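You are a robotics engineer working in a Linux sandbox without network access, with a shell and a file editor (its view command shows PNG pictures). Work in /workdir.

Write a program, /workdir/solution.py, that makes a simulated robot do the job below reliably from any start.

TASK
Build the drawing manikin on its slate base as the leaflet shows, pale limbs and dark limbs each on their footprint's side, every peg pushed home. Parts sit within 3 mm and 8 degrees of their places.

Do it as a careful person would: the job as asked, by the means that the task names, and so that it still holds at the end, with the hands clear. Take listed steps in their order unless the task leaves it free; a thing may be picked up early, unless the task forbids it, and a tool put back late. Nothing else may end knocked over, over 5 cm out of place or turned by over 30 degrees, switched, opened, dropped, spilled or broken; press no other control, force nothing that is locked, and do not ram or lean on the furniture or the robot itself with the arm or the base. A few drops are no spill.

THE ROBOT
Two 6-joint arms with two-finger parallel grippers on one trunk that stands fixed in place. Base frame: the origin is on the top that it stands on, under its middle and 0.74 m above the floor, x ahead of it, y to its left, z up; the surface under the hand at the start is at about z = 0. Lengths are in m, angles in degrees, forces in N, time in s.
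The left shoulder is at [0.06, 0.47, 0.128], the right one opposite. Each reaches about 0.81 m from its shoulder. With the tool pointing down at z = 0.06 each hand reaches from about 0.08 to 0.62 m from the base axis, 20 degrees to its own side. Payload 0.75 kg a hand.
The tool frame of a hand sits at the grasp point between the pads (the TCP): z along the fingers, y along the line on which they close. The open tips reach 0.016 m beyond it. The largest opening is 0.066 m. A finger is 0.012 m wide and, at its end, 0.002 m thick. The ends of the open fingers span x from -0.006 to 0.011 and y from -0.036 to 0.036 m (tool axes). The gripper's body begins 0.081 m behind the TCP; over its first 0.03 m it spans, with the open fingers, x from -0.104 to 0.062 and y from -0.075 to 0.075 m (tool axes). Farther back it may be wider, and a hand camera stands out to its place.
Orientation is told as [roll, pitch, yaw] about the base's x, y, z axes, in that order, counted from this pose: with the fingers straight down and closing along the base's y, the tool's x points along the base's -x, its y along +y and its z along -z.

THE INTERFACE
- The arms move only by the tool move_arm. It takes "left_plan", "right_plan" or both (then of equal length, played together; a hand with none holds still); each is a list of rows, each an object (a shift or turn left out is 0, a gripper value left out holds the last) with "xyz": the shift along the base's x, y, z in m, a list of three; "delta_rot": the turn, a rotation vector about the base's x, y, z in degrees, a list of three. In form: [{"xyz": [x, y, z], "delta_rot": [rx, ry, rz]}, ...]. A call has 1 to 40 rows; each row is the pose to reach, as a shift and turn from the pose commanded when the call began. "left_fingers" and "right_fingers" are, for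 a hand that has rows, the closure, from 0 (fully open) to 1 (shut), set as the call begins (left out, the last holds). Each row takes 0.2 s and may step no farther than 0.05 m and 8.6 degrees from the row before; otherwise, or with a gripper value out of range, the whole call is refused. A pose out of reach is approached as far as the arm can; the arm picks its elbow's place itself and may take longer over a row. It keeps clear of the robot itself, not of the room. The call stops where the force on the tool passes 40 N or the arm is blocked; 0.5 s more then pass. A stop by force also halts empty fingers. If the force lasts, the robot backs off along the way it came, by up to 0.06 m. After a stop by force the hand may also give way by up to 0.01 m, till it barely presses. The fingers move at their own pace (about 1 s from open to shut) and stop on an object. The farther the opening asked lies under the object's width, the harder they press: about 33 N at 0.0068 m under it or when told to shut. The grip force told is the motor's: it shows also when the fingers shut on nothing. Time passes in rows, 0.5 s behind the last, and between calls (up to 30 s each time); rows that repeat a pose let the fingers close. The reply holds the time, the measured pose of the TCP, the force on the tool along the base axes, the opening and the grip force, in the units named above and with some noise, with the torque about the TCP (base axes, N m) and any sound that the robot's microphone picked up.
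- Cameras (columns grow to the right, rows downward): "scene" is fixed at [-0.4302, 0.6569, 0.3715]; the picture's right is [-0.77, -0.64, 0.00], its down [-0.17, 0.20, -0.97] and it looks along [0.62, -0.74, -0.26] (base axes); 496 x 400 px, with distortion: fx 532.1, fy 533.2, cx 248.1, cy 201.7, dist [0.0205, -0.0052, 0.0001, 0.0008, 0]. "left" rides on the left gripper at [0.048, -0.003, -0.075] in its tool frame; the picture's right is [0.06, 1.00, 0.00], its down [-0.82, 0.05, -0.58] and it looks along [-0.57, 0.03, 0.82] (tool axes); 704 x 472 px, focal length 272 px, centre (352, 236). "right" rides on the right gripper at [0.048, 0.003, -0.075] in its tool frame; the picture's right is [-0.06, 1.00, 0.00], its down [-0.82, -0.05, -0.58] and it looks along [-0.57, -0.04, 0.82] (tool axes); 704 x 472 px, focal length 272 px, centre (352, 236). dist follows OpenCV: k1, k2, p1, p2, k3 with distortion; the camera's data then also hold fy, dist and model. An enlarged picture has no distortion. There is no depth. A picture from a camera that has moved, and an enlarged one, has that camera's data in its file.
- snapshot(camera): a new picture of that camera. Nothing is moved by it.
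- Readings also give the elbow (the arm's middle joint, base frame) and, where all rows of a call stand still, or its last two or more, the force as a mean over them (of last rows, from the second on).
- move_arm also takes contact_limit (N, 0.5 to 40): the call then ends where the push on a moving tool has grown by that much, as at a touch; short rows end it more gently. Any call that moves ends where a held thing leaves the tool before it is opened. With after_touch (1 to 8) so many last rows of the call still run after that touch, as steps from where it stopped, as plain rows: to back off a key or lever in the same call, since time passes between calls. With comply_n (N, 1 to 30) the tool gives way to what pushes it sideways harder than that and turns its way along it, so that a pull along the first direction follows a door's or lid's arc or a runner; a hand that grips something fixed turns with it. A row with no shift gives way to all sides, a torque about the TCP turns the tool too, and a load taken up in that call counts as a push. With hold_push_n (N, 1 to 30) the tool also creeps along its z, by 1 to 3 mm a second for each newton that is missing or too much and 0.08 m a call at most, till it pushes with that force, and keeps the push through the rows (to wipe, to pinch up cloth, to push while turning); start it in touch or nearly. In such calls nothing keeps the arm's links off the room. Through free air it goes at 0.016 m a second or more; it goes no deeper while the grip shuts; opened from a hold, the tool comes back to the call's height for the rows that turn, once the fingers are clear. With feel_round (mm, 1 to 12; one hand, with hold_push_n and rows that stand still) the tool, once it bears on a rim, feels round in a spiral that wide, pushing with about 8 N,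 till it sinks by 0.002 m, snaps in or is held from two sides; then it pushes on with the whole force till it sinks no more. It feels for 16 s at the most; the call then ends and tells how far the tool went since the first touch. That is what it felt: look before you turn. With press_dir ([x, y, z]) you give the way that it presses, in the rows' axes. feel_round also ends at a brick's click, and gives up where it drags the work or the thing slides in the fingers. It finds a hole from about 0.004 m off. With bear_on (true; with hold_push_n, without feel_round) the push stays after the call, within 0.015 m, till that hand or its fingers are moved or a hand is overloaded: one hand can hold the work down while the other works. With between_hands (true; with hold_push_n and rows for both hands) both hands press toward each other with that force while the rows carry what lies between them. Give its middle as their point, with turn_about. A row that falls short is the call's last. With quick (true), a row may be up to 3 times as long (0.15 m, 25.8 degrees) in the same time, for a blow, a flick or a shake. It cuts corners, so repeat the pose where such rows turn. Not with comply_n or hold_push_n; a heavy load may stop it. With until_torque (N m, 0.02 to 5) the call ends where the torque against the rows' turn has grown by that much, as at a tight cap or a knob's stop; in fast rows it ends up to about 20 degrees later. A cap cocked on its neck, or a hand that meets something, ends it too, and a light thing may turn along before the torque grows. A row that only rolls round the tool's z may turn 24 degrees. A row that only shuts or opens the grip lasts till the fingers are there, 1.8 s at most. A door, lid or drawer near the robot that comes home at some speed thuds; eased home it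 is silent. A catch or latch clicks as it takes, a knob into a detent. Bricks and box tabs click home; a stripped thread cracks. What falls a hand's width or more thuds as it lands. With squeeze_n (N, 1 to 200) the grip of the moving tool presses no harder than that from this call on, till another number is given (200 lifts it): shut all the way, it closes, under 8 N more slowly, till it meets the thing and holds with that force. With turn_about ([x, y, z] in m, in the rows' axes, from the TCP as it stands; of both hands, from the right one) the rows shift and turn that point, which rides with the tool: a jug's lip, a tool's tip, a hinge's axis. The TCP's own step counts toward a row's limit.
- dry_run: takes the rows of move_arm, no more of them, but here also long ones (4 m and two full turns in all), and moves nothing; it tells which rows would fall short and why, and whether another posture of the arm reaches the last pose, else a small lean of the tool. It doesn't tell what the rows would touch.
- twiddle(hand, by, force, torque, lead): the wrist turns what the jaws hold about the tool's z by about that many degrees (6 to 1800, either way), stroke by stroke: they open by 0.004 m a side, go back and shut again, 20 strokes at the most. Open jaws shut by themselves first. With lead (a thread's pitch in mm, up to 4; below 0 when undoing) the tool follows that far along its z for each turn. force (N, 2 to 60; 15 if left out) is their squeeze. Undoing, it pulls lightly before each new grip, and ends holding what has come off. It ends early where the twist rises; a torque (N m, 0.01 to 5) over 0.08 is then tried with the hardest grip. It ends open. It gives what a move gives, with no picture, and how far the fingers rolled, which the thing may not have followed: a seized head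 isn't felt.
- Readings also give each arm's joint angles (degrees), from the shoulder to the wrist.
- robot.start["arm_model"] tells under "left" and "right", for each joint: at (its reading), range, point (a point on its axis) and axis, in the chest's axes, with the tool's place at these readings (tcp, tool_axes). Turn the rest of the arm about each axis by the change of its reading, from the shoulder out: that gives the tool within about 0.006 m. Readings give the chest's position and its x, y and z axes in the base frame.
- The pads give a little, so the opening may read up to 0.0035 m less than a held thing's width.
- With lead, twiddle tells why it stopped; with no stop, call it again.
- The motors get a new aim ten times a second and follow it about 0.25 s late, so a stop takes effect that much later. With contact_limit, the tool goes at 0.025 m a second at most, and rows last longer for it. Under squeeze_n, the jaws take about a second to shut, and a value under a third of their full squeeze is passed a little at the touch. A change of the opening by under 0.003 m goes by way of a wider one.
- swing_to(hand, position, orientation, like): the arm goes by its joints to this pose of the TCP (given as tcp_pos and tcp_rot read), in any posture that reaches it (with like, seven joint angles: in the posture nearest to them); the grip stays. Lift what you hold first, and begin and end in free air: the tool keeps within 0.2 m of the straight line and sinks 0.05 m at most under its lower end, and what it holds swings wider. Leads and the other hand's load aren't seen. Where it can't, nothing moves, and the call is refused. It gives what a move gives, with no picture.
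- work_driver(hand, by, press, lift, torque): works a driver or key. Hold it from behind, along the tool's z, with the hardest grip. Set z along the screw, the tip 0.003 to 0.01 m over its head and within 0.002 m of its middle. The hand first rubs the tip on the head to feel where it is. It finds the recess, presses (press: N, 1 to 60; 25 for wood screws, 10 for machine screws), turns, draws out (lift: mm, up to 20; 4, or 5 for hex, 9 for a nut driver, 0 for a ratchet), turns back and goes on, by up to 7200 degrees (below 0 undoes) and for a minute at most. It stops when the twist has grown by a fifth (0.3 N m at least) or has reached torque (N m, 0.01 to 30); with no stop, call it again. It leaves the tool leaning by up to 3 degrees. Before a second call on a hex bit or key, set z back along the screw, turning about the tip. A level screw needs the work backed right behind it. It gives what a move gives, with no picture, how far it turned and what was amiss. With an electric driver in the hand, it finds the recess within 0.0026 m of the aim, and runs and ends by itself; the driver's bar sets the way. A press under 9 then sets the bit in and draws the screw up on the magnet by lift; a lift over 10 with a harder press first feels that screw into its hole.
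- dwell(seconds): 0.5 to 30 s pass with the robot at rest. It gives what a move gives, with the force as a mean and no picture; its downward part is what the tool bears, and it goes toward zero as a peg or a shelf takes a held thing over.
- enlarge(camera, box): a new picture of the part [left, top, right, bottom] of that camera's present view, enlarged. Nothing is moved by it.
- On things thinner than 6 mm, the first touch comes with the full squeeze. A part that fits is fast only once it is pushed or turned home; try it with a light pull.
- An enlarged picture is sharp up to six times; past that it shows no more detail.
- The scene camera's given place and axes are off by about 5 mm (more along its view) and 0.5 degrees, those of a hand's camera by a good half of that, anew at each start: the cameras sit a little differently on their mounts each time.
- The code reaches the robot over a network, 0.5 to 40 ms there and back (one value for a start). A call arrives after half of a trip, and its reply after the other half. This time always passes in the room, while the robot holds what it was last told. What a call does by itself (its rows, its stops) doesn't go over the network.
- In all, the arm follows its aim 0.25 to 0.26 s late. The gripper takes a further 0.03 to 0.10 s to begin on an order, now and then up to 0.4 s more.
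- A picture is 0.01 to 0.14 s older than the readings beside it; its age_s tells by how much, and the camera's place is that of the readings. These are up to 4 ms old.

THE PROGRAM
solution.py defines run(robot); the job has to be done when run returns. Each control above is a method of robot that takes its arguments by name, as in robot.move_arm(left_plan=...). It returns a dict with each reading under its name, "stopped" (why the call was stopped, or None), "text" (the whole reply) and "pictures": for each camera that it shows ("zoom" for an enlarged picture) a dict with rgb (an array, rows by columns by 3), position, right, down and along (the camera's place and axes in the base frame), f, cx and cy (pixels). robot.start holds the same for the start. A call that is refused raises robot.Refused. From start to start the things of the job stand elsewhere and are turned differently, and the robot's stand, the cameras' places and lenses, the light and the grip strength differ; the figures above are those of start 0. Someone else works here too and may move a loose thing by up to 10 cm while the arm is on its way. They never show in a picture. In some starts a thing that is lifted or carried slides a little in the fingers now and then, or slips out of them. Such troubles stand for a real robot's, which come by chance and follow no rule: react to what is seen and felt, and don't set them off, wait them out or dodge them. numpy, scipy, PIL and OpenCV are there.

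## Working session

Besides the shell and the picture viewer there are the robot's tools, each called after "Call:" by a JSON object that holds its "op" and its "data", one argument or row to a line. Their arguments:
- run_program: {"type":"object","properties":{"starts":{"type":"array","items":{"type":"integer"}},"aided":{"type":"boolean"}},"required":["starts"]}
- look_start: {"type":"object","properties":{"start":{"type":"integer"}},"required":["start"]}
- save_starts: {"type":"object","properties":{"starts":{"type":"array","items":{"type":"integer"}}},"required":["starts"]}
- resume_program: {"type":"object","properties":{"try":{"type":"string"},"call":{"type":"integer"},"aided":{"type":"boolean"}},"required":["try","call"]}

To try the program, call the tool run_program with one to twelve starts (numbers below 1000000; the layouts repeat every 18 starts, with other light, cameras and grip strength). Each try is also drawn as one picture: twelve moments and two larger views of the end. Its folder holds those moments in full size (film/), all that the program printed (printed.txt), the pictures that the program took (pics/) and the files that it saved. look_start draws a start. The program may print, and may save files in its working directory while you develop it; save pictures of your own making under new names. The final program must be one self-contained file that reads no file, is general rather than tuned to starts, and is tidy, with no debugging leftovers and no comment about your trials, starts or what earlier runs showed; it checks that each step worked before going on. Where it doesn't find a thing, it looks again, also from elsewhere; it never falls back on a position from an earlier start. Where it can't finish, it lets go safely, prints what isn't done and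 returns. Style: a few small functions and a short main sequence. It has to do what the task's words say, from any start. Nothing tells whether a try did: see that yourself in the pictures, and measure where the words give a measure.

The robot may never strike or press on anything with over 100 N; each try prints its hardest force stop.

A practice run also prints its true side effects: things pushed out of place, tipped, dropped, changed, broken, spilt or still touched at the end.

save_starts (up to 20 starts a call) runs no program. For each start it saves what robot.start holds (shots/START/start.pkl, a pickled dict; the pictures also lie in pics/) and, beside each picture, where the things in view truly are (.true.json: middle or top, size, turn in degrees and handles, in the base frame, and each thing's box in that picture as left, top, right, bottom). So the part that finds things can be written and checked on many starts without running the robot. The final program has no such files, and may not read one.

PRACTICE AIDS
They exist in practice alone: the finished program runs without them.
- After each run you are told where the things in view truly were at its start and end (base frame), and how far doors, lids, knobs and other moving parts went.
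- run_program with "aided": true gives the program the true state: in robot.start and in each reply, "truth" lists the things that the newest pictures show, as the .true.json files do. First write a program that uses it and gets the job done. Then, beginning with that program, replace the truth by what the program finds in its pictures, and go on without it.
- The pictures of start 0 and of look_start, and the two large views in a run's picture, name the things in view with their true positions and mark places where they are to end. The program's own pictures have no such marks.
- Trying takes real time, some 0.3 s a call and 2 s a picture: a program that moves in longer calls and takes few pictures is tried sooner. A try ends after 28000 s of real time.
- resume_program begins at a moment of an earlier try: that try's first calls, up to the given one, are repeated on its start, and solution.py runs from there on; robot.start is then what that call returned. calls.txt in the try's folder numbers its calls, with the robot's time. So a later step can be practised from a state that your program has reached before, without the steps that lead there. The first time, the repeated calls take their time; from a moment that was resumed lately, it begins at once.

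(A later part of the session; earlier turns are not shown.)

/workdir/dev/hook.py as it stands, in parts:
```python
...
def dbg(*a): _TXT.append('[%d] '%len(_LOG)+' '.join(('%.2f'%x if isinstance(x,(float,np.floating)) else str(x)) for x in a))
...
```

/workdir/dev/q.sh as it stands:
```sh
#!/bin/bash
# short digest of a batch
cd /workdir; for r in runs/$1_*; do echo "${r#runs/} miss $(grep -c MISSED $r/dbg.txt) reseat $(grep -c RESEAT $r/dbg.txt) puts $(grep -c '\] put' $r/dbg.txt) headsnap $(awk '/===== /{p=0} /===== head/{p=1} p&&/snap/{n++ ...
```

Call:
{"op": "run_program", "data": {
  "starts": [142,138,156,160,162,158,174,178,180,176,161,157]
}}

```text
start 142: the program ran to its end; ended at 1001 s after 782 calls; force stops 0; side effects: none; picture: runs/045_start142/film.png
truly, at the start (base frame, m): manikin base middle [0.162, -0.041, 0.015], turned -64.0 degrees; pale manikin upper arm middle [0.138, 0.168, 0.022], turned 91.0 degrees; pale manikin forearm middle [0.194, 0.095, 0.042], turned -89.0 degrees; pale manikin hand middle [0.083, 0.166, 0.028], turned -89.0 degrees; dark manikin upper arm middle [0.113, -0.269, 0.022], turned -85.0 degrees; dark manikin forearm middle [0.162, -0.191, 0.042], turned -85.0 degrees; dark manikin hand middle [0.058, -0.272, 0.028], turned 95.0 degrees; manikin pelvis middle [0.242, 0.236, 0.039], turned -89.0 degrees; pale manikin foot middle [0.074, 0.098, 0.027], turned -89.0 degrees; pale manikin shin middle [0.208, 0.16, 0.051], turned -89.0 degrees; pale manikin thigh middle [0.259, 0.101, 0.053], turned -89.0 degrees; dark manikin foot middle [0.042, -0.206, 0.027], turned -85.0 degrees; dark manikin shin middle [0.182, -0.255, 0.051], turned -85.0 degrees; dark manikin thigh middle [0.227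, -0.191, 0.053], turned -85.0 degrees; manikin chest middle [0.223, -0.326, 0.045], turned 5.0 degrees; manikin neck middle [0.082, 0.238, 0.023], turned -89.0 degrees
truly, at the end (base frame, m): manikin base middle [0.162, -0.041, 0.015], turned -64.0 degrees; pale manikin upper arm middle [0.132, 0.021, 0.303], turned 116.0 degrees; pale manikin forearm middle [0.12, 0.047, 0.338], turned -123.0 degrees; pale manikin hand middle [0.12, 0.045, 0.38], turned -70.0 degrees; dark manikin upper arm middle [0.192, -0.103, 0.303], turned -64.0 degrees; dark manikin forearm middle [0.204, -0.129, 0.338], turned -74.0 degrees; dark manikin hand middle [0.204, -0.127, 0.38], turned 115.0 degrees; manikin pelvis middle [0.162, -0.041, 0.231], turned -64.0 degrees; pale manikin foot middle [0.146, -0.03, 0.04], turned -65.0 degrees; pale manikin shin middle [0.155, -0.026, 0.09], turned -110.0 degrees; pale manikin thigh middle [0.155, -0.026, 0.167], turned -99.0 degrees; dark manikin foot middle [0.161, -0.06, 0.04], turned -64.0 degrees; dark manikin shin middle [0.17, -0.056, 0.09], turned -32.0 degrees; dark manikin thigh middle [0.17, -0.056, 0.167], turned -12.0 degrees; manikin chest middle [0.162, -0.041, 0.287], turned -64.0 degrees; manikin neck middle [0.162, -0.041, 0.327], turned 20.0 degrees

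start 138: the program ran to its end; ended at 1270 s after 923 calls; force stops 0; side effects: none; picture: runs/045_start138/film.png
truly, at the start (base frame, m): manikin base middle [0.21, -0.058, 0.015], turned -75.0 degrees; pale manikin upper arm middle [0.104, 0.188, 0.022], turned 99.0 degrees; pale manikin forearm middle [0.17, 0.124, 0.042], turned -81.0 degrees; pale manikin hand middle [0.05, 0.178, 0.028], turned -81.0 degrees; dark manikin upper arm middle [0.132, -0.281, 0.022], turned -91.0 degrees; dark manikin forearm middle [0.189, -0.208, 0.042], turned -91.0 degrees; dark manikin hand middle [0.077, -0.278, 0.028], turned 89.0 degrees; manikin pelvis middle [0.197, 0.27, 0.039], turned -81.0 degrees; pale manikin foot middle [0.05, 0.11, 0.027], turned -81.0 degrees; pale manikin shin middle [0.174, 0.19, 0.051], turned -81.0 degrees; pale manikin thigh middle [0.233, 0.139, 0.053], turned -81.0 degrees; dark manikin foot middle [0.069, -0.211, 0.027], turned -91.0 degrees; dark manikin shin middle [0.202, -0.274, 0.051], turned -91.0 degrees; dark manikin thigh middle [0.254, -0.215, 0.053], turned -91.0 degrees; manikin chest middle [0.235, -0.35, 0.045], turned -1.0 degrees; manikin neck middle [0.038, 0.25, 0.023], turned -81.0 degrees
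truly, at the end (base frame, m): manikin base middle [0.21, -0.058, 0.015], turned -75.0 degrees; pale manikin upper arm middle [0.193, 0.009, 0.303], turned 105.0 degrees; pale manikin forearm middle [0.186, 0.037, 0.338], turned -68.0 degrees; pale manikin hand middle [0.186, 0.035, 0.38], turned -75.0 degrees; dark manikin upper arm middle [0.228, -0.124, 0.303], turned -75.0 degrees; dark manikin forearm middle [0.235, -0.152, 0.338], turned -79.0 degrees; dark manikin hand middle [0.235, -0.15, 0.38], turned 102.0 degrees; manikin pelvis middle [0.21, -0.058, 0.231], turned -75.0 degrees; pale manikin foot middle [0.196, -0.044, 0.04], turned -76.0 degrees; pale manikin shin middle [0.206, -0.041, 0.09], turned -87.0 degrees; pale manikin thigh middle [0.206, -0.041, 0.167], turned -92.0 degrees; dark manikin foot middle [0.205, -0.077, 0.04], turned -76.0 degrees; dark manikin shin middle [0.214, -0.074, 0.09], turned -41.0 degrees; dark manikin thigh middle [0.214, -0.074, 0.167], turned -25.0 degrees; manikin chest middle [0.21, -0.058, 0.287], turned -75.0 degrees; manikin neck middle [0.21, -0.058, 0.327], turned -167.0 degrees
the pelvis does not show in the hand

start 156: the program ran to its end; ended at 1131 s after 815 calls; force stops 0; side effects: none; picture: runs/045_start156/film.png
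truly, at the start (base frame, m): manikin base middle [0.21, -0.058, 0.015], turned -75.0 degrees; pale manikin upper arm middle [0.104, 0.188, 0.022], turned 99.0 degrees; pale manikin hand middle [0.05, 0.178, 0.028], turned -81.0 degrees; dark manikin upper arm middle [0.132, -0.281, 0.022], turned -91.0 degrees; dark manikin forearm middle [0.189, -0.208, 0.042], turned -91.0 degrees; dark manikin hand middle [0.077, -0.278, 0.028], turned 89.0 degrees; manikin pelvis middle [0.197, 0.27, 0.039], turned -81.0 degrees; pale manikin foot middle [0.05, 0.11, 0.027], turned -81.0 degrees; pale manikin shin middle [0.174, 0.19, 0.051], turned -81.0 degrees; pale manikin thigh middle [0.233, 0.139, 0.053], turned -81.0 degrees; dark manikin foot middle [0.069, -0.211, 0.027], turned -91.0 degrees; dark manikin shin middle [0.202, -0.274, 0.051], turned -91.0 degrees; dark manikin thigh middle [0.254, -0.215, 0.053], turned -91.0 degrees; manikin chest middle [0.235, -0.35, 0.045], turned -1.0 degrees; manikin neck middle [0.038, 0.25, 0.023], turned -81.0 degrees; manikin head middle [0.075, -0.351, 0.031], turned -91.0 degrees
truly, at the end (base frame, m): manikin base middle [0.21, -0.058, 0.015], turned -75.0 degrees; pale manikin upper arm middle [0.193, 0.009, 0.303], turned 104.0 degrees; pale manikin forearm middle [0.186, 0.037, 0.338], turned -70.0 degrees; pale manikin hand middle [0.186, 0.034, 0.38], turned -75.0 degrees; dark manikin upper arm middle [0.227, -0.125, 0.303], turned -76.0 degrees; dark manikin forearm middle [0.234, -0.153, 0.338], turned -68.0 degrees; dark manikin hand middle [0.234, -0.151, 0.38], turned 103.0 degrees; manikin pelvis middle [0.21, -0.058, 0.231], turned -75.0 degrees; pale manikin foot middle [0.196, -0.044, 0.04], turned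 -76.0 degrees; pale manikin shin middle [0.206, -0.041, 0.09], turned -92.0 degrees; pale manikin thigh middle [0.206, -0.041, 0.167], turned -92.0 degrees; dark manikin foot middle [0.205, -0.077, 0.04], turned -76.0 degrees; dark manikin shin middle [0.214, -0.074, 0.09], turned -47.0 degrees; dark manikin thigh middle [0.215, -0.074, 0.167], turned -25.0 degrees; manikin chest middle [0.21, -0.058, 0.287], turned -76.0 degrees; manikin neck middle [0.21, -0.058, 0.327], turned -178.0 degrees

start 160: the program ran to its end; ended at 983 s after 785 calls; force stops 0; side effects: none; picture: runs/045_start160/film.png
truly, at the start (base frame, m): manikin base middle [0.162, -0.041, 0.015], turned -64.0 degrees; pale manikin upper arm middle [0.138, 0.168, 0.022], turned 91.0 degrees; pale manikin forearm middle [0.194, 0.095, 0.042], turned -89.0 degrees; pale manikin hand middle [0.083, 0.166, 0.028], turned -89.0 degrees; dark manikin upper arm middle [0.113, -0.269, 0.022], turned -85.0 degrees; dark manikin forearm middle [0.162, -0.191, 0.042], turned -85.0 degrees; dark manikin hand middle [0.058, -0.272, 0.028], turned 95.0 degrees; manikin pelvis middle [0.242, 0.236, 0.039], turned -89.0 degrees; pale manikin foot middle [0.074, 0.098, 0.027], turned -89.0 degrees; pale manikin shin middle [0.208, 0.16, 0.051], turned -89.0 degrees; pale manikin thigh middle [0.259, 0.101, 0.053], turned -89.0 degrees; dark manikin foot middle [0.042, -0.206, 0.027], turned -85.0 degrees; dark manikin shin middle [0.182, -0.255, 0.051], turned -85.0 degrees; dark manikin thigh middle [0.227, -0.191, 0.053], turned -85.0 degrees; manikin chest middle [0.223, -0.326, 0.045], turned 5.0 degrees; manikin neck middle [0.082, 0.238, 0.023], turned -89.0 degrees
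truly, at the end (base frame, m): manikin base middle [0.162, -0.041, 0.015], turned -64.0 degrees; pale manikin upper arm middle [0.133, 0.021, 0.303], turned 115.0 degrees; pale manikin forearm middle [0.12, 0.047, 0.338], turned -130.0 degrees; pale manikin hand middle [0.121, 0.045, 0.38], turned -64.0 degrees; dark manikin upper arm middle [0.192, -0.104, 0.303], turned -65.0 degrees; dark manikin forearm middle [0.204, -0.13, 0.338], turned -78.0 degrees; dark manikin hand middle [0.203, -0.128, 0.38], turned 112.0 degrees; manikin pelvis middle [0.162, -0.042, 0.231], turned -64.0 degrees; pale manikin foot middle [0.146, -0.03, 0.04], turned -65.0 degrees; pale manikin shin middle [0.155, -0.026, 0.09], turned -100.0 degrees; pale manikin thigh middle [0.155, -0.026, 0.167], turned -99.0 degrees; dark manikin foot middle [0.16, -0.061, 0.04], turned -64.0 degrees; dark manikin shin middle [0.17, -0.057, 0.09], turned -29.0 degrees; dark manikin thigh middle [0.17, -0.057, 0.167], turned -11.0 degrees; manikin chest middle [0.162, -0.042, 0.287], turned -65.0 degrees; manikin neck middle [0.162, -0.042, 0.327], turned 26.0 degrees

start 162: the program ran to its end; ended at 985 s after 695 calls; force stops 0; side effects: none; picture: runs/045_start162/film.png
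truly, at the start (base frame, m): manikin base middle [0.185, -0.041, 0.015], turned -71.0 degrees; pale manikin upper arm middle [0.122, 0.189, 0.022], turned 100.0 degrees; pale manikin forearm middle [0.188, 0.126, 0.042], turned -80.0 degrees; pale manikin hand middle [0.068, 0.178, 0.028], turned -80.0 degrees; dark manikin upper arm middle [0.096, -0.269, 0.022], turned -91.0 degrees; dark manikin forearm middle [0.152, -0.196, 0.042], turned -91.0 degrees; dark manikin hand middle [0.041, -0.266, 0.028], turned 89.0 degrees; manikin pelvis middle [0.214, 0.272, 0.039], turned -80.0 degrees; pale manikin shin middle [0.192, 0.192, 0.051], turned -80.0 degrees; pale manikin thigh middle [0.251, 0.141, 0.053], turned -80.0 degrees; dark manikin foot middle [0.032, -0.199, 0.027], turned -91.0 degrees; dark manikin shin middle [0.166, -0.261, 0.051], turned -91.0 degrees; dark manikin thigh middle [0.217, -0.201, 0.053], turned -91.0 degrees; manikin chest middle [0.2, -0.336, 0.045], turned -1.0 degrees; manikin neck middle [0.055, 0.25, 0.023], turned -80.0 degrees; manikin head middle [0.04, -0.339, 0.031], turned -91.0 degrees
truly, at the end (base frame, m): manikin base middle [0.185, -0.041, 0.015], turned -71.0 degrees; pale manikin upper arm middle [0.163, 0.024, 0.303], turned 109.0 degrees; pale manikin forearm middle [0.154, 0.051, 0.338], turned -55.0 degrees; pale manikin hand middle [0.154, 0.05, 0.38], turned -70.0 degrees; dark manikin upper arm middle [0.208, -0.106, 0.303], turned -71.0 degrees; dark manikin forearm middle [0.217, -0.134, 0.338], turned -89.0 degrees; dark manikin hand middle [0.216, -0.131, 0.38], turned 109.0 degrees; manikin pelvis middle [0.185, -0.041, 0.231], turned -71.0 degrees; pale manikin foot middle [0.17, -0.028, 0.04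], turned -71.0 degrees; pale manikin shin middle [0.18, -0.025, 0.09], turned -87.0 degrees; pale manikin thigh middle [0.18, -0.025, 0.167], turned -82.0 degrees; dark manikin foot middle [0.181, -0.06, 0.04], turned -71.0 degrees; dark manikin shin middle [0.191, -0.057, 0.09], turned -43.0 degrees; dark manikin thigh middle [0.191, -0.057, 0.167], turned -63.0 degrees; manikin chest middle [0.185, -0.041, 0.287], turned -71.0 degrees; manikin neck middle [0.185, -0.041, 0.327], turned -163.0 degrees
stopped in row 11 (left hand): the held thing left the tool; the commanded pose is now the measured one

start 158: the program ran to its end; ended at 943 s after 658 calls; force stops 0; side effects: none; picture: runs/045_start158/film.png
truly, at the start (base frame, m): manikin base middle [0.167, 0.006, 0.015], turned -64.0 degrees; pale manikin upper arm middle [0.109, 0.226, 0.022], turned 87.0 degrees; pale manikin forearm middle [0.161, 0.149, 0.042], turned -93.0 degrees; pale manikin hand middle [0.054, 0.226, 0.028], turned -93.0 degrees; dark manikin upper arm middle [0.104, -0.237, 0.022], turned -77.0 degrees; dark manikin forearm middle [0.141, -0.153, 0.042], turned -77.0 degrees; dark manikin hand middle [0.05, -0.247, 0.028], turned 103.0 degrees; manikin pelvis middle [0.217, 0.287, 0.039], turned -93.0 degrees; pale manikin foot middle [0.041, 0.16, 0.027], turned -93.0 degrees; pale manikin shin middle [0.179, 0.214, 0.051], turned -93.0 degrees; pale manikin thigh middle [0.226, 0.151, 0.053], turned -93.0 degrees; dark manikin foot middle [0.025, -0.184, 0.027], turned -77.0 degrees; dark manikin shin middle [0.17, -0.213, 0.051], turned -77.0 degrees; dark manikin thigh middle [0.206, -0.143, 0.053], turned -77.0 degrees; manikin chest middle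 [0.221, -0.278, 0.045], turned 13.0 degrees; manikin neck middle [0.057, 0.299, 0.023], turned -93.0 degrees
truly, at the end (base frame, m): manikin base middle [0.168, 0.006, 0.015], turned -64.0 degrees; pale manikin upper arm middle [0.137, 0.068, 0.303], turned 116.0 degrees; pale manikin forearm middle [0.125, 0.094, 0.338], turned -68.0 degrees; pale manikin hand middle [0.126, 0.092, 0.38], turned -64.0 degrees; dark manikin upper arm middle [0.198, -0.056, 0.303], turned -64.0 degrees; dark manikin forearm middle [0.21, -0.082, 0.338], turned -89.0 degrees; dark manikin hand middle [0.209, -0.08, 0.38], turned 114.0 degrees; manikin pelvis middle [0.167, 0.006, 0.231], turned -64.0 degrees; pale manikin foot middle [0.151, 0.016, 0.04], turned -63.0 degrees; pale manikin shin middle [0.16, 0.021, 0.09], turned -103.0 degrees; pale manikin thigh middle [0.16, 0.021, 0.167], turned -92.0 degrees; dark manikin foot middle [0.166, -0.014, 0.04], turned -65.0 degrees; dark manikin shin middle [0.175, -0.01, 0.09], turned -34.0 degrees; dark manikin thigh middle [0.175, -0.01, 0.167], turned -21.0 degrees; manikin chest middle [0.167, 0.006, 0.287], turned -64.0 degrees; manikin neck middle [0.167, 0.006, 0.327], turned -167.0 degrees

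start 174: the program ran to its end; ended at 1179 s after 847 calls; force stops 0; side effects: none; picture: runs/045_start174/film.png
truly, at the start (base frame, m): manikin base middle [0.21, -0.058, 0.015], turned -75.0 degrees; pale manikin upper arm middle [0.104, 0.188, 0.022], turned 99.0 degrees; pale manikin forearm middle [0.17, 0.124, 0.042], turned -81.0 degrees; pale manikin hand middle [0.05, 0.178, 0.028], turned -81.0 degrees; dark manikin upper arm middle [0.132, -0.281, 0.022], turned -91.0 degrees; dark manikin forearm middle [0.189, -0.208, 0.042], turned -91.0 degrees; dark manikin hand middle [0.077, -0.278, 0.028], turned 89.0 degrees; manikin pelvis middle [0.197, 0.27, 0.039], turned -81.0 degrees; pale manikin shin middle [0.174, 0.19, 0.051], turned -81.0 degrees; pale manikin thigh middle [0.233, 0.139, 0.053], turned -81.0 degrees; dark manikin foot middle [0.069, -0.211, 0.027], turned -91.0 degrees; dark manikin shin middle [0.202, -0.274, 0.051], turned -91.0 degrees; dark manikin thigh middle [0.254, -0.215, 0.053], turned -91.0 degrees; manikin neck middle [0.038, 0.25, 0.023], turned -81.0 degrees; manikin head middle [0.075, -0.351, 0.031], turned -91.0 degrees; red painting shirt middle [0.312, -0.587, 0.022], its own corners (two of the hem, then the upper outer ends) [[0.292, -0.629, 0.001], [0.326, -0.594, 0.022], [0.245, -0.671, 0.003], [0.386, -0.619, 0.001]], the middle of its top edge [0.234, -0.487, 0.004], 24% lying open
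truly, at the end (base frame, m): manikin base middle [0.21, -0.058, 0.015], turned -75.0 degrees; pale manikin upper arm middle [0.193, 0.009, 0.303], turned 105.0 degrees; pale manikin forearm middle [0.186, 0.036, 0.338], turned -66.0 degrees; pale manikin hand middle [0.186, 0.034, 0.38], turned -76.0 degrees; dark manikin upper arm middle [0.228, -0.125, 0.303], turned -75.0 degrees; dark manikin forearm middle [0.236, -0.152, 0.338], turned -80.0 degrees; dark manikin hand middle [0.235, -0.15, 0.38], turned 105.0 degrees; manikin pelvis middle [0.21, -0.058, 0.231], turned -75.0 degrees; pale manikin foot middle [0.196, -0.044, 0.04], turned -76.0 degrees; pale manikin shin middle [0.206, -0.041, 0.09], turned -94.0 degrees; pale manikin thigh middle [0.206, -0.041, 0.167], turned -88.0 degrees; dark manikin foot middle [0.205, -0.077, 0.04], turned -75.0 degrees; dark manikin shin middle [0.215, -0.074, 0.09], turned -46.0 degrees; dark manikin thigh middle [0.215, -0.074, 0.167], turned -32.0 degrees; manikin chest middle [0.21, -0.058, 0.287], turned -75.0 degrees; manikin neck middle [0.21, -0.058, 0.327], turned -178.0 degrees
the dark foot is not where it was

start 178: the program ran to its end; ended at 1006 s after 800 calls; force stops 0; side effects: none; picture: runs/045_start178/film.png
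truly, at the start (base frame, m): manikin base middle [0.162, -0.041, 0.015], turned -64.0 degrees; pale manikin upper arm middle [0.138, 0.168, 0.022], turned 91.0 degrees; pale manikin forearm middle [0.194, 0.095, 0.042], turned -89.0 degrees; pale manikin hand middle [0.083, 0.166, 0.028], turned -89.0 degrees; dark manikin upper arm middle [0.113, -0.269, 0.022], turned -85.0 degrees; dark manikin hand middle [0.058, -0.272, 0.028], turned 95.0 degrees; manikin pelvis middle [0.242, 0.236, 0.039], turned -89.0 degrees; pale manikin foot middle [0.074, 0.098, 0.027], turned -89.0 degrees; pale manikin shin middle [0.208, 0.16, 0.051], turned -89.0 degrees; pale manikin thigh middle [0.259, 0.101, 0.053], turned -89.0 degrees; dark manikin foot middle [0.042, -0.206, 0.027], turned -85.0 degrees; dark manikin shin middle [0.182, -0.255, 0.051], turned -85.0 degrees; dark manikin thigh middle [0.227, -0.191, 0.053], turned -85.0 degrees; manikin chest middle [0.223, -0.326, 0.045], turned 5.0 degrees; manikin neck middle [0.082, 0.238, 0.023], turned -89.0 degrees; manikin head middle [0.064, -0.345, 0.031], turned -85.0 degrees
truly, at the end (base frame, m): manikin base middle [0.162, -0.041, 0.015], turned -64.0 degrees; pale manikin upper arm middle [0.132, 0.021, 0.303], turned 116.0 degrees; pale manikin forearm middle [0.12, 0.047, 0.338], turned -132.0 degrees; pale manikin hand middle [0.121, 0.045, 0.38], turned -64.0 degrees; dark manikin upper arm middle [0.192, -0.103, 0.303], turned -64.0 degrees; dark manikin forearm middle [0.204, -0.129, 0.338], turned -92.0 degrees; dark manikin hand middle [0.203, -0.127, 0.38], turned 114.0 degrees; manikin pelvis middle [0.162, -0.041, 0.231], turned -64.0 degrees; pale manikin foot middle [0.146, -0.03, 0.04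], turned -65.0 degrees; pale manikin shin middle [0.155, -0.025, 0.09], turned -110.0 degrees; pale manikin thigh middle [0.155, -0.025, 0.167], turned -89.0 degrees; dark manikin foot middle [0.161, -0.06, 0.04], turned -64.0 degrees; dark manikin shin middle [0.17, -0.056, 0.09], turned -24.0 degrees; dark manikin thigh middle [0.17, -0.056, 0.167], turned -16.0 degrees; manikin chest middle [0.162, -0.041, 0.287], turned -64.0 degrees; manikin neck middle [0.162, -0.041, 0.327], turned 22.0 degrees

start 180: the program ran to its end; ended at 1047 s after 733 calls; force stops 0; side effects: none; picture: runs/045_start180/film.png
truly, at the start (base frame, m): manikin base middle [0.185, -0.041, 0.015], turned -71.0 degrees; pale manikin upper arm middle [0.122, 0.189, 0.022], turned 100.0 degrees; pale manikin forearm middle [0.188, 0.126, 0.042], turned -80.0 degrees; pale manikin hand middle [0.068, 0.178, 0.028], turned -80.0 degrees; dark manikin upper arm middle [0.096, -0.269, 0.022], turned -91.0 degrees; dark manikin forearm middle [0.152, -0.196, 0.042], turned -91.0 degrees; dark manikin hand middle [0.041, -0.266, 0.028], turned 89.0 degrees; manikin pelvis middle [0.214, 0.272, 0.039], turned -80.0 degrees; pale manikin shin middle [0.192, 0.192, 0.051], turned -80.0 degrees; pale manikin thigh middle [0.251, 0.141, 0.053], turned -80.0 degrees; dark manikin foot middle [0.032, -0.199, 0.027], turned -91.0 degrees; dark manikin shin middle [0.166, -0.261, 0.051], turned -91.0 degrees; dark manikin thigh middle [0.217, -0.201, 0.053], turned -91.0 degrees; manikin chest middle [0.2, -0.336, 0.045], turned -1.0 degrees; manikin neck middle [0.055, 0.25, 0.023], turned -80.0 degrees; manikin head middle [0.04, -0.339, 0.031], turned -91.0 degrees
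truly, at the end (base frame, m): manikin base middle [0.185, -0.041, 0.015], turned -71.0 degrees; pale manikin upper arm middle [0.163, 0.024, 0.303], turned 109.0 degrees; pale manikin forearm middle [0.154, 0.051, 0.338], turned -47.0 degrees; pale manikin hand middle [0.155, 0.049, 0.38], turned -71.0 degrees; dark manikin upper arm middle [0.207, -0.106, 0.303], turned -71.0 degrees; dark manikin forearm middle [0.216, -0.134, 0.338], turned -87.0 degrees; dark manikin hand middle [0.216, -0.132, 0.38], turned 108.0 degrees; manikin pelvis middle [0.185, -0.041, 0.231], turned -71.0 degrees; pale manikin foot middle [0.17, -0.028, 0.04], turned -72.0 degrees; pale manikin shin middle [0.18, -0.025, 0.09], turned -90.0 degrees; pale manikin thigh middle [0.18, -0.025, 0.167], turned -89.0 degrees; dark manikin foot middle [0.181, -0.06, 0.04], turned -72.0 degrees; dark manikin shin middle [0.191, -0.057, 0.09], turned -51.0 degrees; dark manikin thigh middle [0.191, -0.057, 0.167], turned -51.0 degrees; manikin chest middle [0.185, -0.041, 0.287], turned -71.0 degrees; manikin neck middle [0.185, -0.041, 0.327], turned -162.0 degrees
the pelvis is not where it was
the right hand falls short

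start 176: the program ran to its end; ended at 1235 s after 821 calls; force stops 0; side effects: none; picture: runs/045_start176/film.png
truly, at the start (base frame, m): manikin base middle [0.167, 0.006, 0.015], turned -64.0 degrees; pale manikin upper arm middle [0.109, 0.226, 0.022], turned 87.0 degrees; pale manikin forearm middle [0.161, 0.149, 0.042], turned -93.0 degrees; pale manikin hand middle [0.054, 0.226, 0.028], turned -93.0 degrees; dark manikin upper arm middle [0.104, -0.237, 0.022], turned -77.0 degrees; dark manikin forearm middle [0.141, -0.153, 0.042], turned -77.0 degrees; dark manikin hand middle [0.05, -0.247, 0.028], turned 103.0 degrees; manikin pelvis middle [0.217, 0.287, 0.039], turned -93.0 degrees; pale manikin foot middle [0.041, 0.16, 0.027], turned -93.0 degrees; pale manikin shin middle [0.179, 0.214, 0.051], turned -93.0 degrees; pale manikin thigh middle [0.226, 0.151, 0.053], turned -93.0 degrees; dark manikin foot middle [0.025, -0.184, 0.027], turned -77.0 degrees; dark manikin shin middle [0.17, -0.213, 0.051], turned -77.0 degrees; dark manikin thigh middle [0.206, -0.143, 0.053], turned -77.0 degrees; manikin chest middle [0.221, -0.278, 0.045], turned 13.0 degrees; manikin neck middle [0.057, 0.299, 0.023], turned -93.0 degrees
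truly, at the end (base frame, m): manikin base middle [0.167, 0.006, 0.015], turned -64.0 degrees; pale manikin upper arm middle [0.137, 0.067, 0.303], turned 116.0 degrees; pale manikin forearm middle [0.124, 0.093, 0.338], turned -67.0 degrees; pale manikin hand middle [0.126, 0.091, 0.38], turned -64.0 degrees; dark manikin upper arm middle [0.198, -0.056, 0.303], turned -64.0 degrees; dark manikin forearm middle [0.211, -0.082, 0.338], turned -78.0 degrees; dark manikin hand middle [0.209, -0.08, 0.38], turned 115.0 degrees; manikin pelvis middle [0.168, 0.005, 0.231], turned -64.0 degrees; pale manikin foot middle [0.151, 0.017, 0.04], turned -64.0 degrees; pale manikin shin middle [0.16, 0.021, 0.09], turned -99.0 degrees; pale manikin thigh middle [0.16, 0.021, 0.167], turned -93.0 degrees; dark manikin foot middle [0.166, -0.014, 0.04], turned -64.0 degrees; dark manikin shin middle [0.175, -0.01, 0.09], turned -24.0 degrees; dark manikin thigh middle [0.175, -0.01, 0.167], turned -22.0 degrees; manikin chest middle [0.167, 0.005, 0.287], turned -64.0 degrees; manikin neck middle [0.167, 0.005, 0.327], turned 6.0 degrees
the pale hand has come off
stopped in row 4 (left hand): the held thing left the tool; the commanded pose is now the measured one

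start 161: the program ran to its end; ended at 935 s after 647 calls; force stops 0; side effects: none; picture: runs/045_start161/film.png
truly, at the start (base frame, m): manikin base middle [0.167, 0.028, 0.015], turned -88.0 degrees; pale manikin forearm middle [0.17, 0.208, 0.042], turned -80.0 degrees; pale manikin hand middle [0.049, 0.26, 0.028], turned -80.0 degrees; dark manikin upper arm middle [0.1, -0.173, 0.022], turned -88.0 degrees; dark manikin forearm middle [0.153, -0.098, 0.042], turned -88.0 degrees; dark manikin hand middle [0.045, -0.173, 0.028], turned 92.0 degrees; manikin pelvis middle [0.195, 0.355, 0.039], turned -80.0 degrees; pale manikin foot middle [0.051, 0.192, 0.027], turned -80.0 degrees; pale manikin shin middle [0.174, 0.275, 0.051], turned -80.0 degrees; pale manikin thigh middle [0.234, 0.224, 0.053], turned -80.0 degrees; dark manikin foot middle [0.033, -0.106, 0.027], turned -88.0 degrees; dark manikin shin middle [0.17, -0.162, 0.051], turned -88.0 degrees; dark manikin thigh middle [0.218, -0.101, 0.053], turned -88.0 degrees; manikin chest middle [0.207, -0.236, 0.045], turned 2.0 degrees; manikin neck middle [0.037, 0.332, 0.023], turned -80.0 degrees; manikin head middle [0.047, -0.246, 0.031], turned -88.0 degrees
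truly, at the end (base frame, m): manikin base middle [0.167, 0.028, 0.015], turned -88.0 degrees; pale manikin upper arm middle [0.164, 0.096, 0.303], turned 92.0 degrees; pale manikin forearm middle [0.163, 0.125, 0.338], turned -69.0 degrees; pale manikin hand middle [0.164, 0.123, 0.38], turned -85.0 degrees; dark manikin upper arm middle [0.17, -0.041, 0.303], turned -88.0 degrees; dark manikin forearm middle [0.171, -0.07, 0.338], turned -60.0 degrees; dark manikin hand middle [0.171, -0.068, 0.38], turned 92.0 degrees; manikin pelvis middle [0.167, 0.028, 0.231], turned -87.0 degrees; pale manikin foot middle [0.156, 0.044, 0.04], turned -89.0 degrees; pale manikin shin middle [0.166, 0.045, 0.09], turned -91.0 degrees; pale manikin thigh middle [0.166, 0.045, 0.167], turned -87.0 degrees; dark manikin foot middle [0.158, 0.01, 0.04], turned -88.0 degrees; dark manikin shin middle [0.168, 0.011, 0.09], turned -68.0 degrees; dark manikin thigh middle [0.168, 0.011, 0.167], turned -78.0 degrees; manikin chest middle [0.167, 0.028, 0.287], turned -88.0 degrees; manikin neck middle [0.167, 0.028, 0.327], turned 98.0 degrees

start 157: the program ran to its end; ended at 967 s after 676 calls; force stops 0; side effects: none; picture: runs/045_start157/film.png
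truly, at the start (base frame, m): manikin base middle [0.158, -0.014, 0.015], turned -71.0 degrees; pale manikin upper arm middle [0.141, 0.25, 0.022], turned 91.0 degrees; pale manikin forearm middle [0.197, 0.177, 0.042], turned -89.0 degrees; pale manikin hand middle [0.086, 0.247, 0.028], turned -89.0 degrees; dark manikin upper arm middle [0.093, -0.253, 0.022], turned -85.0 degrees; dark manikin forearm middle [0.141, -0.175, 0.042], turned -85.0 degrees; dark manikin hand middle [0.038, -0.256, 0.028], turned 95.0 degrees; manikin pelvis middle [0.245, 0.317, 0.039], turned -89.0 degrees; pale manikin foot middle [0.077, 0.18, 0.027], turned -89.0 degrees; pale manikin shin middle [0.211, 0.242, 0.051], turned -89.0 degrees; pale manikin thigh middle [0.262, 0.183, 0.053], turned -89.0 degrees; dark manikin foot middle [0.022, -0.19, 0.027], turned -85.0 degrees; dark manikin shin middle [0.162, -0.238, 0.051], turned -85.0 degrees; dark manikin thigh middle [0.206, -0.174, 0.053], turned -85.0 degrees; manikin chest middle [0.203, -0.31, 0.045], turned 5.0 degrees; manikin neck middle [0.085, 0.32, 0.023], turned -89.0 degrees
truly, at the end (base frame, m): manikin base middle [0.158, -0.014, 0.015], turned -71.0 degrees; pale manikin upper arm middle [0.135, 0.051, 0.303], turned 109.0 degrees; pale manikin forearm middle [0.126, 0.078, 0.338], turned -91.0 degrees; pale manikin hand middle [0.126, 0.076, 0.38], turned -71.0 degrees; dark manikin upper arm middle [0.18, -0.08, 0.303], turned -71.0 degrees; dark manikin forearm middle [0.189, -0.107, 0.338], turned -92.0 degrees; dark manikin hand middle [0.189, -0.105, 0.38], turned 108.0 degrees; manikin pelvis middle [0.158, -0.014, 0.231], turned -71.0 degrees; pale manikin foot middle [0.143, -0.001,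 0.04], turned -71.0 degrees; pale manikin shin middle [0.152, 0.002, 0.09], turned -112.0 degrees; pale manikin thigh middle [0.152, 0.002, 0.167], turned -125.0 degrees; dark manikin foot middle [0.154, -0.033, 0.04], turned -71.0 degrees; dark manikin shin middle [0.163, -0.03, 0.09], turned -44.0 degrees; dark manikin thigh middle [0.163, -0.03, 0.167], turned -24.0 degrees; manikin chest middle [0.158, -0.014, 0.287], turned -71.0 degrees; manikin neck middle [0.158, -0.014, 0.327], turned 139.0 degrees
```

```bash
cd /workdir; cp -r src bak/src_045; dev/q.sh 045; awk '/===== /{p=0} /===== pale hand/{p=1} p' runs/045_start176/dbg.txt | grep -v -E "route|seen" | cut -c1-150 | head -36; grep -B8 -A6 "TROUBLE" runs/045_start138/dbg.txt | cut -c1-150; awk '/===== pale hand/{p=1} p' runs/045_start142/dbg.txt | grep -E "check|RESEAT|held" | cut -c1-250
```

```text
045_start138 miss 0 reseat 0 puts 5 headsnap 1 real 1933.41 cpu 257.79
045_start142 miss 0 reseat 1 puts 1 headsnap 1 real 1680.47 cpu 211.79
045_start156 miss 0 reseat 1 puts 2 headsnap 1 real 1792.66 cpu 234.46
045_start157 miss 0 reseat 0 puts 1 headsnap 1 real 1608.31 cpu 201.43
045_start158 miss 0 reseat 1 puts 0 headsnap 1 real 1575.34 cpu 195.93
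045_start160 miss 0 reseat 0 puts 1 headsnap 1 real 1649.40 cpu 210.10
045_start161 miss 0 reseat 0 puts 0 headsnap 1 real 1588.02 cpu 201.82
045_start162 miss 0 reseat 0 puts 0 headsnap 1 real 1622.77 cpu 210.40
045_start174 miss 0 reseat 1 puts 2 headsnap 1 real 1890.46 cpu 266.17
045_start176 miss 0 reseat 0 puts 2 headsnap 1 real 1917.24 cpu 283.48
045_start178 miss 0 reseat 0 puts 1 headsnap 1 real 1662.37 cpu 206.95
045_start180 miss 0 reseat 1 puts 0 headsnap 1 real 1689.95 cpu 229.56
[569] ===== pale hand 569
[569] costs [1.46 2.82 3.12 9.33]
[571] grip left 25.00 [-94.22 -22.84 156.81   2.41  21.1   -4.02] [-87.02  -5.96  69.32  10.23  92.6  -21.31]
[574] locate [ 3.06 -3.5  -1.84  0.01 -0.07  0.33] 0.84 0.97 
[577] locate [-1.05 -0.1   0.06 -0.01 -0.11 -0.26] 0.78 0.98 
[578] grasp err [ 0.14 -0.73  0.03  0.2  -0.12  0.08]
[579] width 12.40 13.00
[583] held [-0.17  0.02 -0.11  0.14  0.06 -0.02] 0.85
[583] figure [ 1.46  0.82 -0.72 -0.7  -0.33  0.48] 0.80 pp(0.0,0.0,0.1,0.2) pu(0.0,-0.0,0.7,0.2) du(-0.0,-0.1,0.1,-0.1) pf(-0.0,-0.0,-0.3,0.0) df(-0.0
[585] held [ 0.11 -0.04  0.05  0.17  0.23 -0.08] 0.95
[585] figure [ 0.18 -0.13  0.36 -0.01 -0.09  0.02] 0.83 pp(0.0,0.1,0.1,-0.0) pu(-0.0,0.0,0.8,0.2) du(-0.1,-0.1,0.4,0.1) pf(-0.1,0.0,-0.1,0.0) df(-0.1,
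[586] down [ 0.55 -0.52 13.09  0.05  0.28  0.04] 0.00 [1.0, -10.7, 11.6] 
[587] down [ 1.52 -1.01 10.51  0.18 -0.13  0.12] 0.00 [1.3, -12.3, 11.4] 
[588] down [-1.32  0.18  8.33 -0.08  0.33 -0.24] 0.00 [0.0, -10.6, 11.4] 
[589] down [ 1.   -1.01  7.66 -0.47 -0.18  0.05] 0.00 [0.3, -9.9, 11.7] 
[590] down [0.15 0.52 6.18 0.1  0.03 0.08] 0.00 [0.4, 3.3, 0.2] 
[591] sunk 2.15 6.18 0.79 
[592] down [-0.82 -0.85  6.12 -0.39 -0.03 -0.32] 0.00 [-0.5, 10.0, -7.7] 
[593] down [-1.25  0.83  5.32  0.1   0.12 -0.19] 0.65 [0.1, 1.0, 0.3] 
[594] down [-0.7   0.86  5.11  0.15  0.04 -0.04] 0.65 [-0.5, -9.4, 10.6] 
[595] down [-0.5   1.43  3.88  0.05  0.01 -0.12] 1.30 [-0.6, -8.5, 13.6] 
[596] down [-0.56  1.26  2.66  0.07 -0.    0.1 ] 1.30 [-0.2, -8.5, 13.1] 
[597] down [-0.33  0.73  1.43 -0.03 -0.04  0.02] 1.30 [-0.3, -8.2, 10.5] 
[598] down [ 0.94 -0.1  -1.15  0.05  0.02  0.14] 1.30 [-0.6, -0.8, 2.1] 
[600] sunk 3.03 -1.05 0.60 
[601] NOTE move_arm {'heard': 'thud'}
[607] check [-1.59 -1.78 -0.54 -0.02 -1.11  1.19] 0.77 0.01  pp(0.0,0.1,0.1,0.9) pu(0.1,0.0,1.0,-0.0) du(0.1,-0.2,0.2,0.3) pf(0.0,-0.1,-0.2,0.0) df(-0
[607] TROUBLE the pale hand has come off
[611] check [-0.4  -1.59 -0.84  0.35 -0.67  0.72] 0.76 0.84  pp(-0.0,0.0,0.1,0.9) pu(0.1,-0.2,0.6,-0.2) du(-0.1,-0.1,0.7,0.3) pf(-0.5,0.2,-0.2,-0.0) d
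[611] ===== pale hand 611
[619] fallen pale hand 0.78 74.20 
[625] examined pale hand 0.86 96.28 
[628] grip left 102.00 [-58.14  28.06  92.15  -4.8   54.09  71.75] [-106.31   25.41   71.99  100.32  129.7   -89.6 ]
[630] locate [0.32 1.01 2.82 1.5  0.76 0.92] 0.76 0.97 
[633] locate [-0.89 -0.34  1.38  0.65 -0.52 -0.02] 0.73 0.97 
[635] grasp err [-0.72 -0.12  0.58  0.02  0.18  0.03]
[254] route 0.00 22.00 114.00
[255] route 0.00 22.00 114.00
[257] locate [ 0.31 -0.33 -0.65 -0.02 -0.07 -0.11] 0.90 0.98 
[260] locate [ 0.03 -0.09 -0.42  0.11 -0.02  0.07] 0.87 0.98 
[261] grasp err [ 0.3  -0.75  0.39 -0.   -0.13  0.32]
[262] width 34.20 35.50
[263] route 0.00 22.00 114.00
[266] held [ 8.02 -1.26 19.61  1.7   0.68 -0.35] 0.25
[266] TROUBLE the pelvis does not show in the hand
[268] put left 0.00 [-85.54   3.19 129.75 -13.64  28.89  30.87] [ 65.51 110.07   9.  ]
[268] route 0.00 22.00 114.00
[271] down [-0.71 -2.54 28.67 -0.45 -0.12 -0.1 ] 0.00 [-0.9, 5.7, 0.6] 
[272] down [-0.43 -2.54 28.57 -0.43 -0.03 -0.03] 0.60 [-1.2, 2.6, 8.0] 
[273] down [-0.43 -2.46 28.58 -0.41  0.05 -0.26] 1 [-1.7, 0.5, 8.9] 
[274] down [-0.4  -2.46 28.58 -0.44 -0.04 -0.33] 1 [0.0, -6.2, 9.7] 
[654] held [-0.28  0.01 -0.21  0.37 -0.   -0.08] 0.85
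[656] held [-0.26  0.08 -0.2  -0.17  0.29  0.1 ] 0.95
[674] check [-2.09 -1.2  -1.15  0.53 -0.88 -5.04] 0.68 0.83  pp(0.0,0.1,-0.1,0.4) pu(0.1,-0.0,0.9,-0.3) du(0.1,-0.3,0.2,0.2) pf(0.0,0.0,-0.3,-0.0) df(0.0,-0.2,0.1,0.0) ph(-0.3,0.3,0.4,-5.2)
[735] held [ 0.25 -0.02 -0.05  0.31  0.27 -0.21] 0.76
[737] held [ 0.06 -0.   -0.15 -0.07  0.07  0.01] 0.85
[756] check [-1.57 -1.05 -0.85  0.55 -0.82 -5.36] 0.68 0.83  pp(0.0,-0.2,-0.2,-0.1) pu(0.1,0.1,0.4,0.3) du(0.1,-0.0,1.1,0.3) pf(-0.0,0.0,0.0,0.0) df(-0.1,0.1,0.0,-0.0) ph(-0.0,-0.0,-0.0,-0.0) dh(-0.0,0.3,0.2,-5.5)
[756] RESEAT
[771] check [-1.71 -0.76 -0.8   0.32 -1.02  0.15] 0.69 0.82  pp(-0.0,-0.1,-0.1,-0.1) pu(0.1,0.1,0.4,0.3) du(0.0,-0.0,1.1,0.2) pf(-0.0,0.0,0.0,-0.0) df(-0.1,0.1,0.0,-0.0) ph(-0.0,-0.0,-0.0,-0.0) dh(0.1,0.2,-0.0,0.0)
[776] check [ 0.43 -0.85 -0.32  0.45  0.12  0.03] 0.75 0.82  pp(0.0,0.3,0.2,0.0) ph(-0.3,0.1,-0.1,-0.0) pu(0.1,0.1,1.1,-0.2) du(0.1,-0.1,0.7,0.4) pf(-0.1,-0.2,-0.3,-0.0) df(0.0,-0.1,0.2,0.0) ph(-0.1,0.2,-0.5,-5.7) dh(0.0,-0.0,0.0,-0.5)
[780] check [-2.13 -1.16 -1.21  0.48 -0.89 -5.15] 0.68 0.83  pp(0.0,0.1,-0.1,0.5) pu(0.1,0.0,1.0,-0.3) du(0.1,-0.3,0.3,0.2) pf(0.0,-0.1,-0.3,0.0) df(0.0,-0.2,0.1,0.0) ph(-0.3,0.4,0.4,-5.4) dh(0.0,0.0,0.0,0.0)
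```

```bash
cd /workdir && cat dev/ov.py | head -30; python3 dev/ov.py 045_start176 2 0.9 p583 p585 p591 p600
```

```text
"""ov.py run cols scale call call ... : overlays (last made at each call number) -> /tmp/a.png ; p<call> = raw picture of that call"""
import sys,pickle,cv2,numpy as np,glob,os
def pic_files(run):
    L=pickle.load(open(run+'/log.pkl','rb'))['log']
    files=[f for f in sorted(glob.glob(run+'/pics/*.png'),key=lambda f:int(os.path.basename(f).split('_')[0])) if not os.path.basename(f).startswith('000')]
    return dict(zip([i+1 for i,l in enumerate(L) if l.get('reply',{}).get('pics')],files))
if __name__=='__main__':
    if os.path.exists('/tmp/a.png'): os.remove('/tmp/a.png')
    run=sorted(glob.glob('/workdir/runs/'+sys.argv[1]+'*'))[0] if not os.path.isdir(sys.argv[1]) else sys.argv[1];cols=int(sys.argv[2]);sc=float(sys.argv[3])
    O=dict(pickle.load(open(run+'/ov.pkl','rb'))) if os.path.exists(run+'/ov.pkl') else {};F=pic_files(run) if os.path.exists(run+'/log.pkl') else {};ims=[]
    for a in sys.argv[4:]:
        if a[0]=='p': k=min(F,key=lambda k:abs(k-int(a[1:])));im=cv2.imread(F[k])
        elif a[0]=='f': k=a;im=cv2.imread(sorted(glob.glob(run+'/film/*'))[int(a[1:])])
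        else: k=min(O,key=lambda k:abs(k-int(a)));im=cv2.imdecode(O[k],1)
        if im.shape[1]==704: im=im[::-1,::-1]
        c=np.zeros((472,704,3),'u1');s=min(472/im.shape[0],704/im.shape[1]);im=cv2.resize(im,None,fx=s,fy=s);c[:im.shape[0],:im.shape[1]]=im[:472,:704]
        c=cv2.resize(c,None,fx=sc,fy=sc,interpolation=cv2.INTER_AREA);cv2.putText(c,str(k),(3,14),0,.5,(0,255,255));ims.append(c)
    while len(ims)%cols: ims.append(ims[0]*0)
    cv2.imwrite('/tmp/a.png',np.vstack([np.hstack(ims[i:i+cols]) for i in range(0,len(ims),cols)]))
```

View /tmp/a.png

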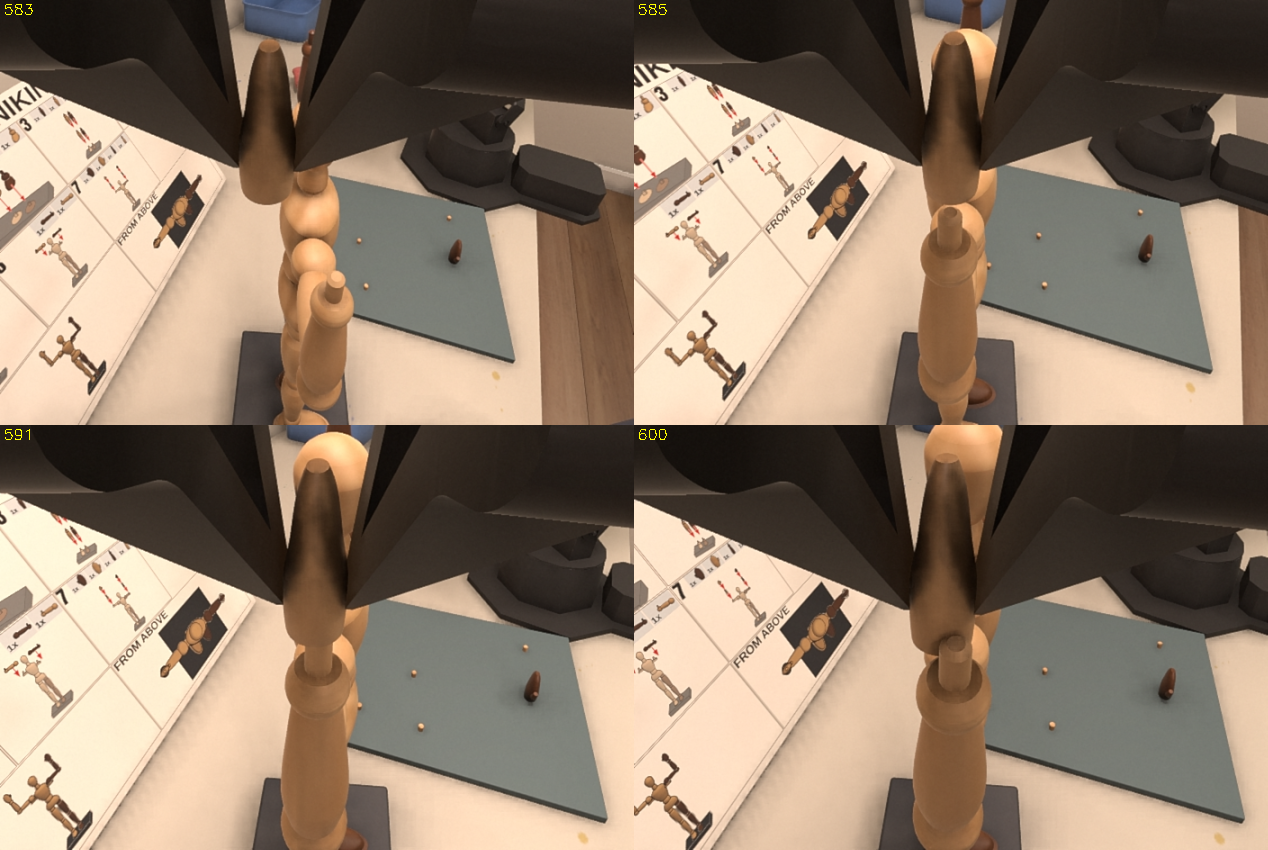

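```bash
cd /workdir && cat > /tmp/v.py <<'E'
import glob,re,numpy as np
R=[]
for r in sorted(glob.glob('runs/03[7-9]*')+glob.glob('runs/04*')):
    try: T=open(r+'/dbg.txt').read()
    except: continue
    for s in T.split('=====')[1:]:
        name=s.split('\n')[0].strip().rsplit(' ',1)[0]
        for a in re.split(r'(?<=MISSED)',s):
            k=re.findall(r'\[(\d+)\] sunk (\S+) (\S+) (\S+)',a)
            if not k: continue
            res='miss' if a.endswith('MISSED') else 'off' if 'has come off' in a else 'ok'
            R.append((r[5:],name,res,[[float(x) for x in y] for y in k]))
for kind in ('upper arm','forearm','hand'):
    for i in (0,1):
        A=np.array([k[i] for r,n,res,k in R if n.endswith(kind) and res=='ok' and len(k)==2])
        print(kind,i,len(A),'sunk',np.percentile(A[:,1],[0,5,50,95,99,100]).round(1),'h',np.percentile(A[:,2],[0,50,100]).round(1),'sum',np.percentile(A[:,1]+A[:,2],[0,5,50,95,99,100]).round(1),'share',np.percentile(A[:,3],[0,1,5,50]).round(2))
for x in R:
    if x[2]!='ok' or x[3][0][1]>1.3: print(x)
E
python3 /tmp/v.py
```

```text
upper arm 0 115 sunk [-0.8 -0.5  0.2  0.7  0.9  1. ] h [ 6.  10.4 11.6] sum [ 5.8  8.3 10.6 11.7 12.  12.1] share [0.64 0.68 0.75 0.81]
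upper arm 1 115 sunk [-0.9 -0.6 -0.   0.5  0.7  0.7] h [-1.2 -0.2  2.8] sum [-1.5 -0.8 -0.2  0.5  1.9  2.6] share [0.64 0.65 0.68 0.75]
forearm 0 128 sunk [-1.3 -0.7  0.1  1.   1.4  3. ] h [2.7 5.9 6.8] sum [3.1 4.2 6.1 7.1 7.3 7.5] share [0.6  0.65 0.69 0.8 ]
forearm 1 128 sunk [-1.2 -0.6  0.   0.9  1.2  1.4] h [-2.4 -0.3  1.2] sum [-1.5 -1.1 -0.3  0.6  1.2  1.6] share [0.45 0.62 0.66 0.79]
hand 0 125 sunk [-1.  -0.7 -0.   0.5  0.7  1.2] h [0.  6.  6.8] sum [-0.4  4.   6.   6.9  7.3  7.6] share [0.65 0.69 0.74 0.82]
hand 1 125 sunk [-0.9 -0.5  0.1  0.7  1.   1.1] h [-1.8 -0.3  2.6] sum [-2.2 -1.1 -0.2  0.7  2.2  3. ] share [0.67 0.67 0.72 0.82]
('037_start12', 'pale forearm', 'ok', [[933.0, 1.53, 5.41, 0.82]])
('038_start40', 'dark forearm', 'ok', [[584.0, 2.0, 4.7, 0.75]])
('038_start41', 'dark hand', 'off', [[608.0, 1.89, 6.48, 0.71]])
('038_start43', 'dark hand', 'miss', [[684.0, 2.32, 6.68, 0.7]])
('038_start43', 'dark hand', 'miss', [[702.0, 2.2, 6.77, 0.67]])
('038_start48', 'pale hand', 'ok', [[591.0, 1.34, 6.2, 0.87]])
('038_start50', 'dark hand', 'miss', [[619.0, 0.04, 5.25, 0.34]])
('038_start50', 'dark hand', 'miss', [[639.0, 0.22, 6.65, 0.37]])
('038_start53', 'dark forearm', 'miss', [[549.0, 2.26, 6.76, 0.53]])
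('038_start53', 'dark forearm', 'ok', [[561.0, 1.66, 5.84, 0.66]])
('039_start59', 'dark forearm', 'ok', [[564.0, 1.41, 5.35, 0.75], [570.0, 1.23, -0.67, 0.81]])
('041_start73', 'dark hand', 'miss', [[638.0, 1.81, 6.62, 0.39]])
('041_start81', 'dark forearm', 'ok', [[576.0, 3.02, 4.07, 0.6], [580.0, 1.08, -2.35, 0.45]])
('044_start140', 'pale hand', 'off', [[616.0, 0.77, 4.9, 0.86], [622.0, 0.85, -1.92, 0.66]])
('045_start176', 'pale hand', 'off', [[591.0, 2.15, 6.18, 0.79], [600.0, 3.03, -1.05, 0.6]])
```

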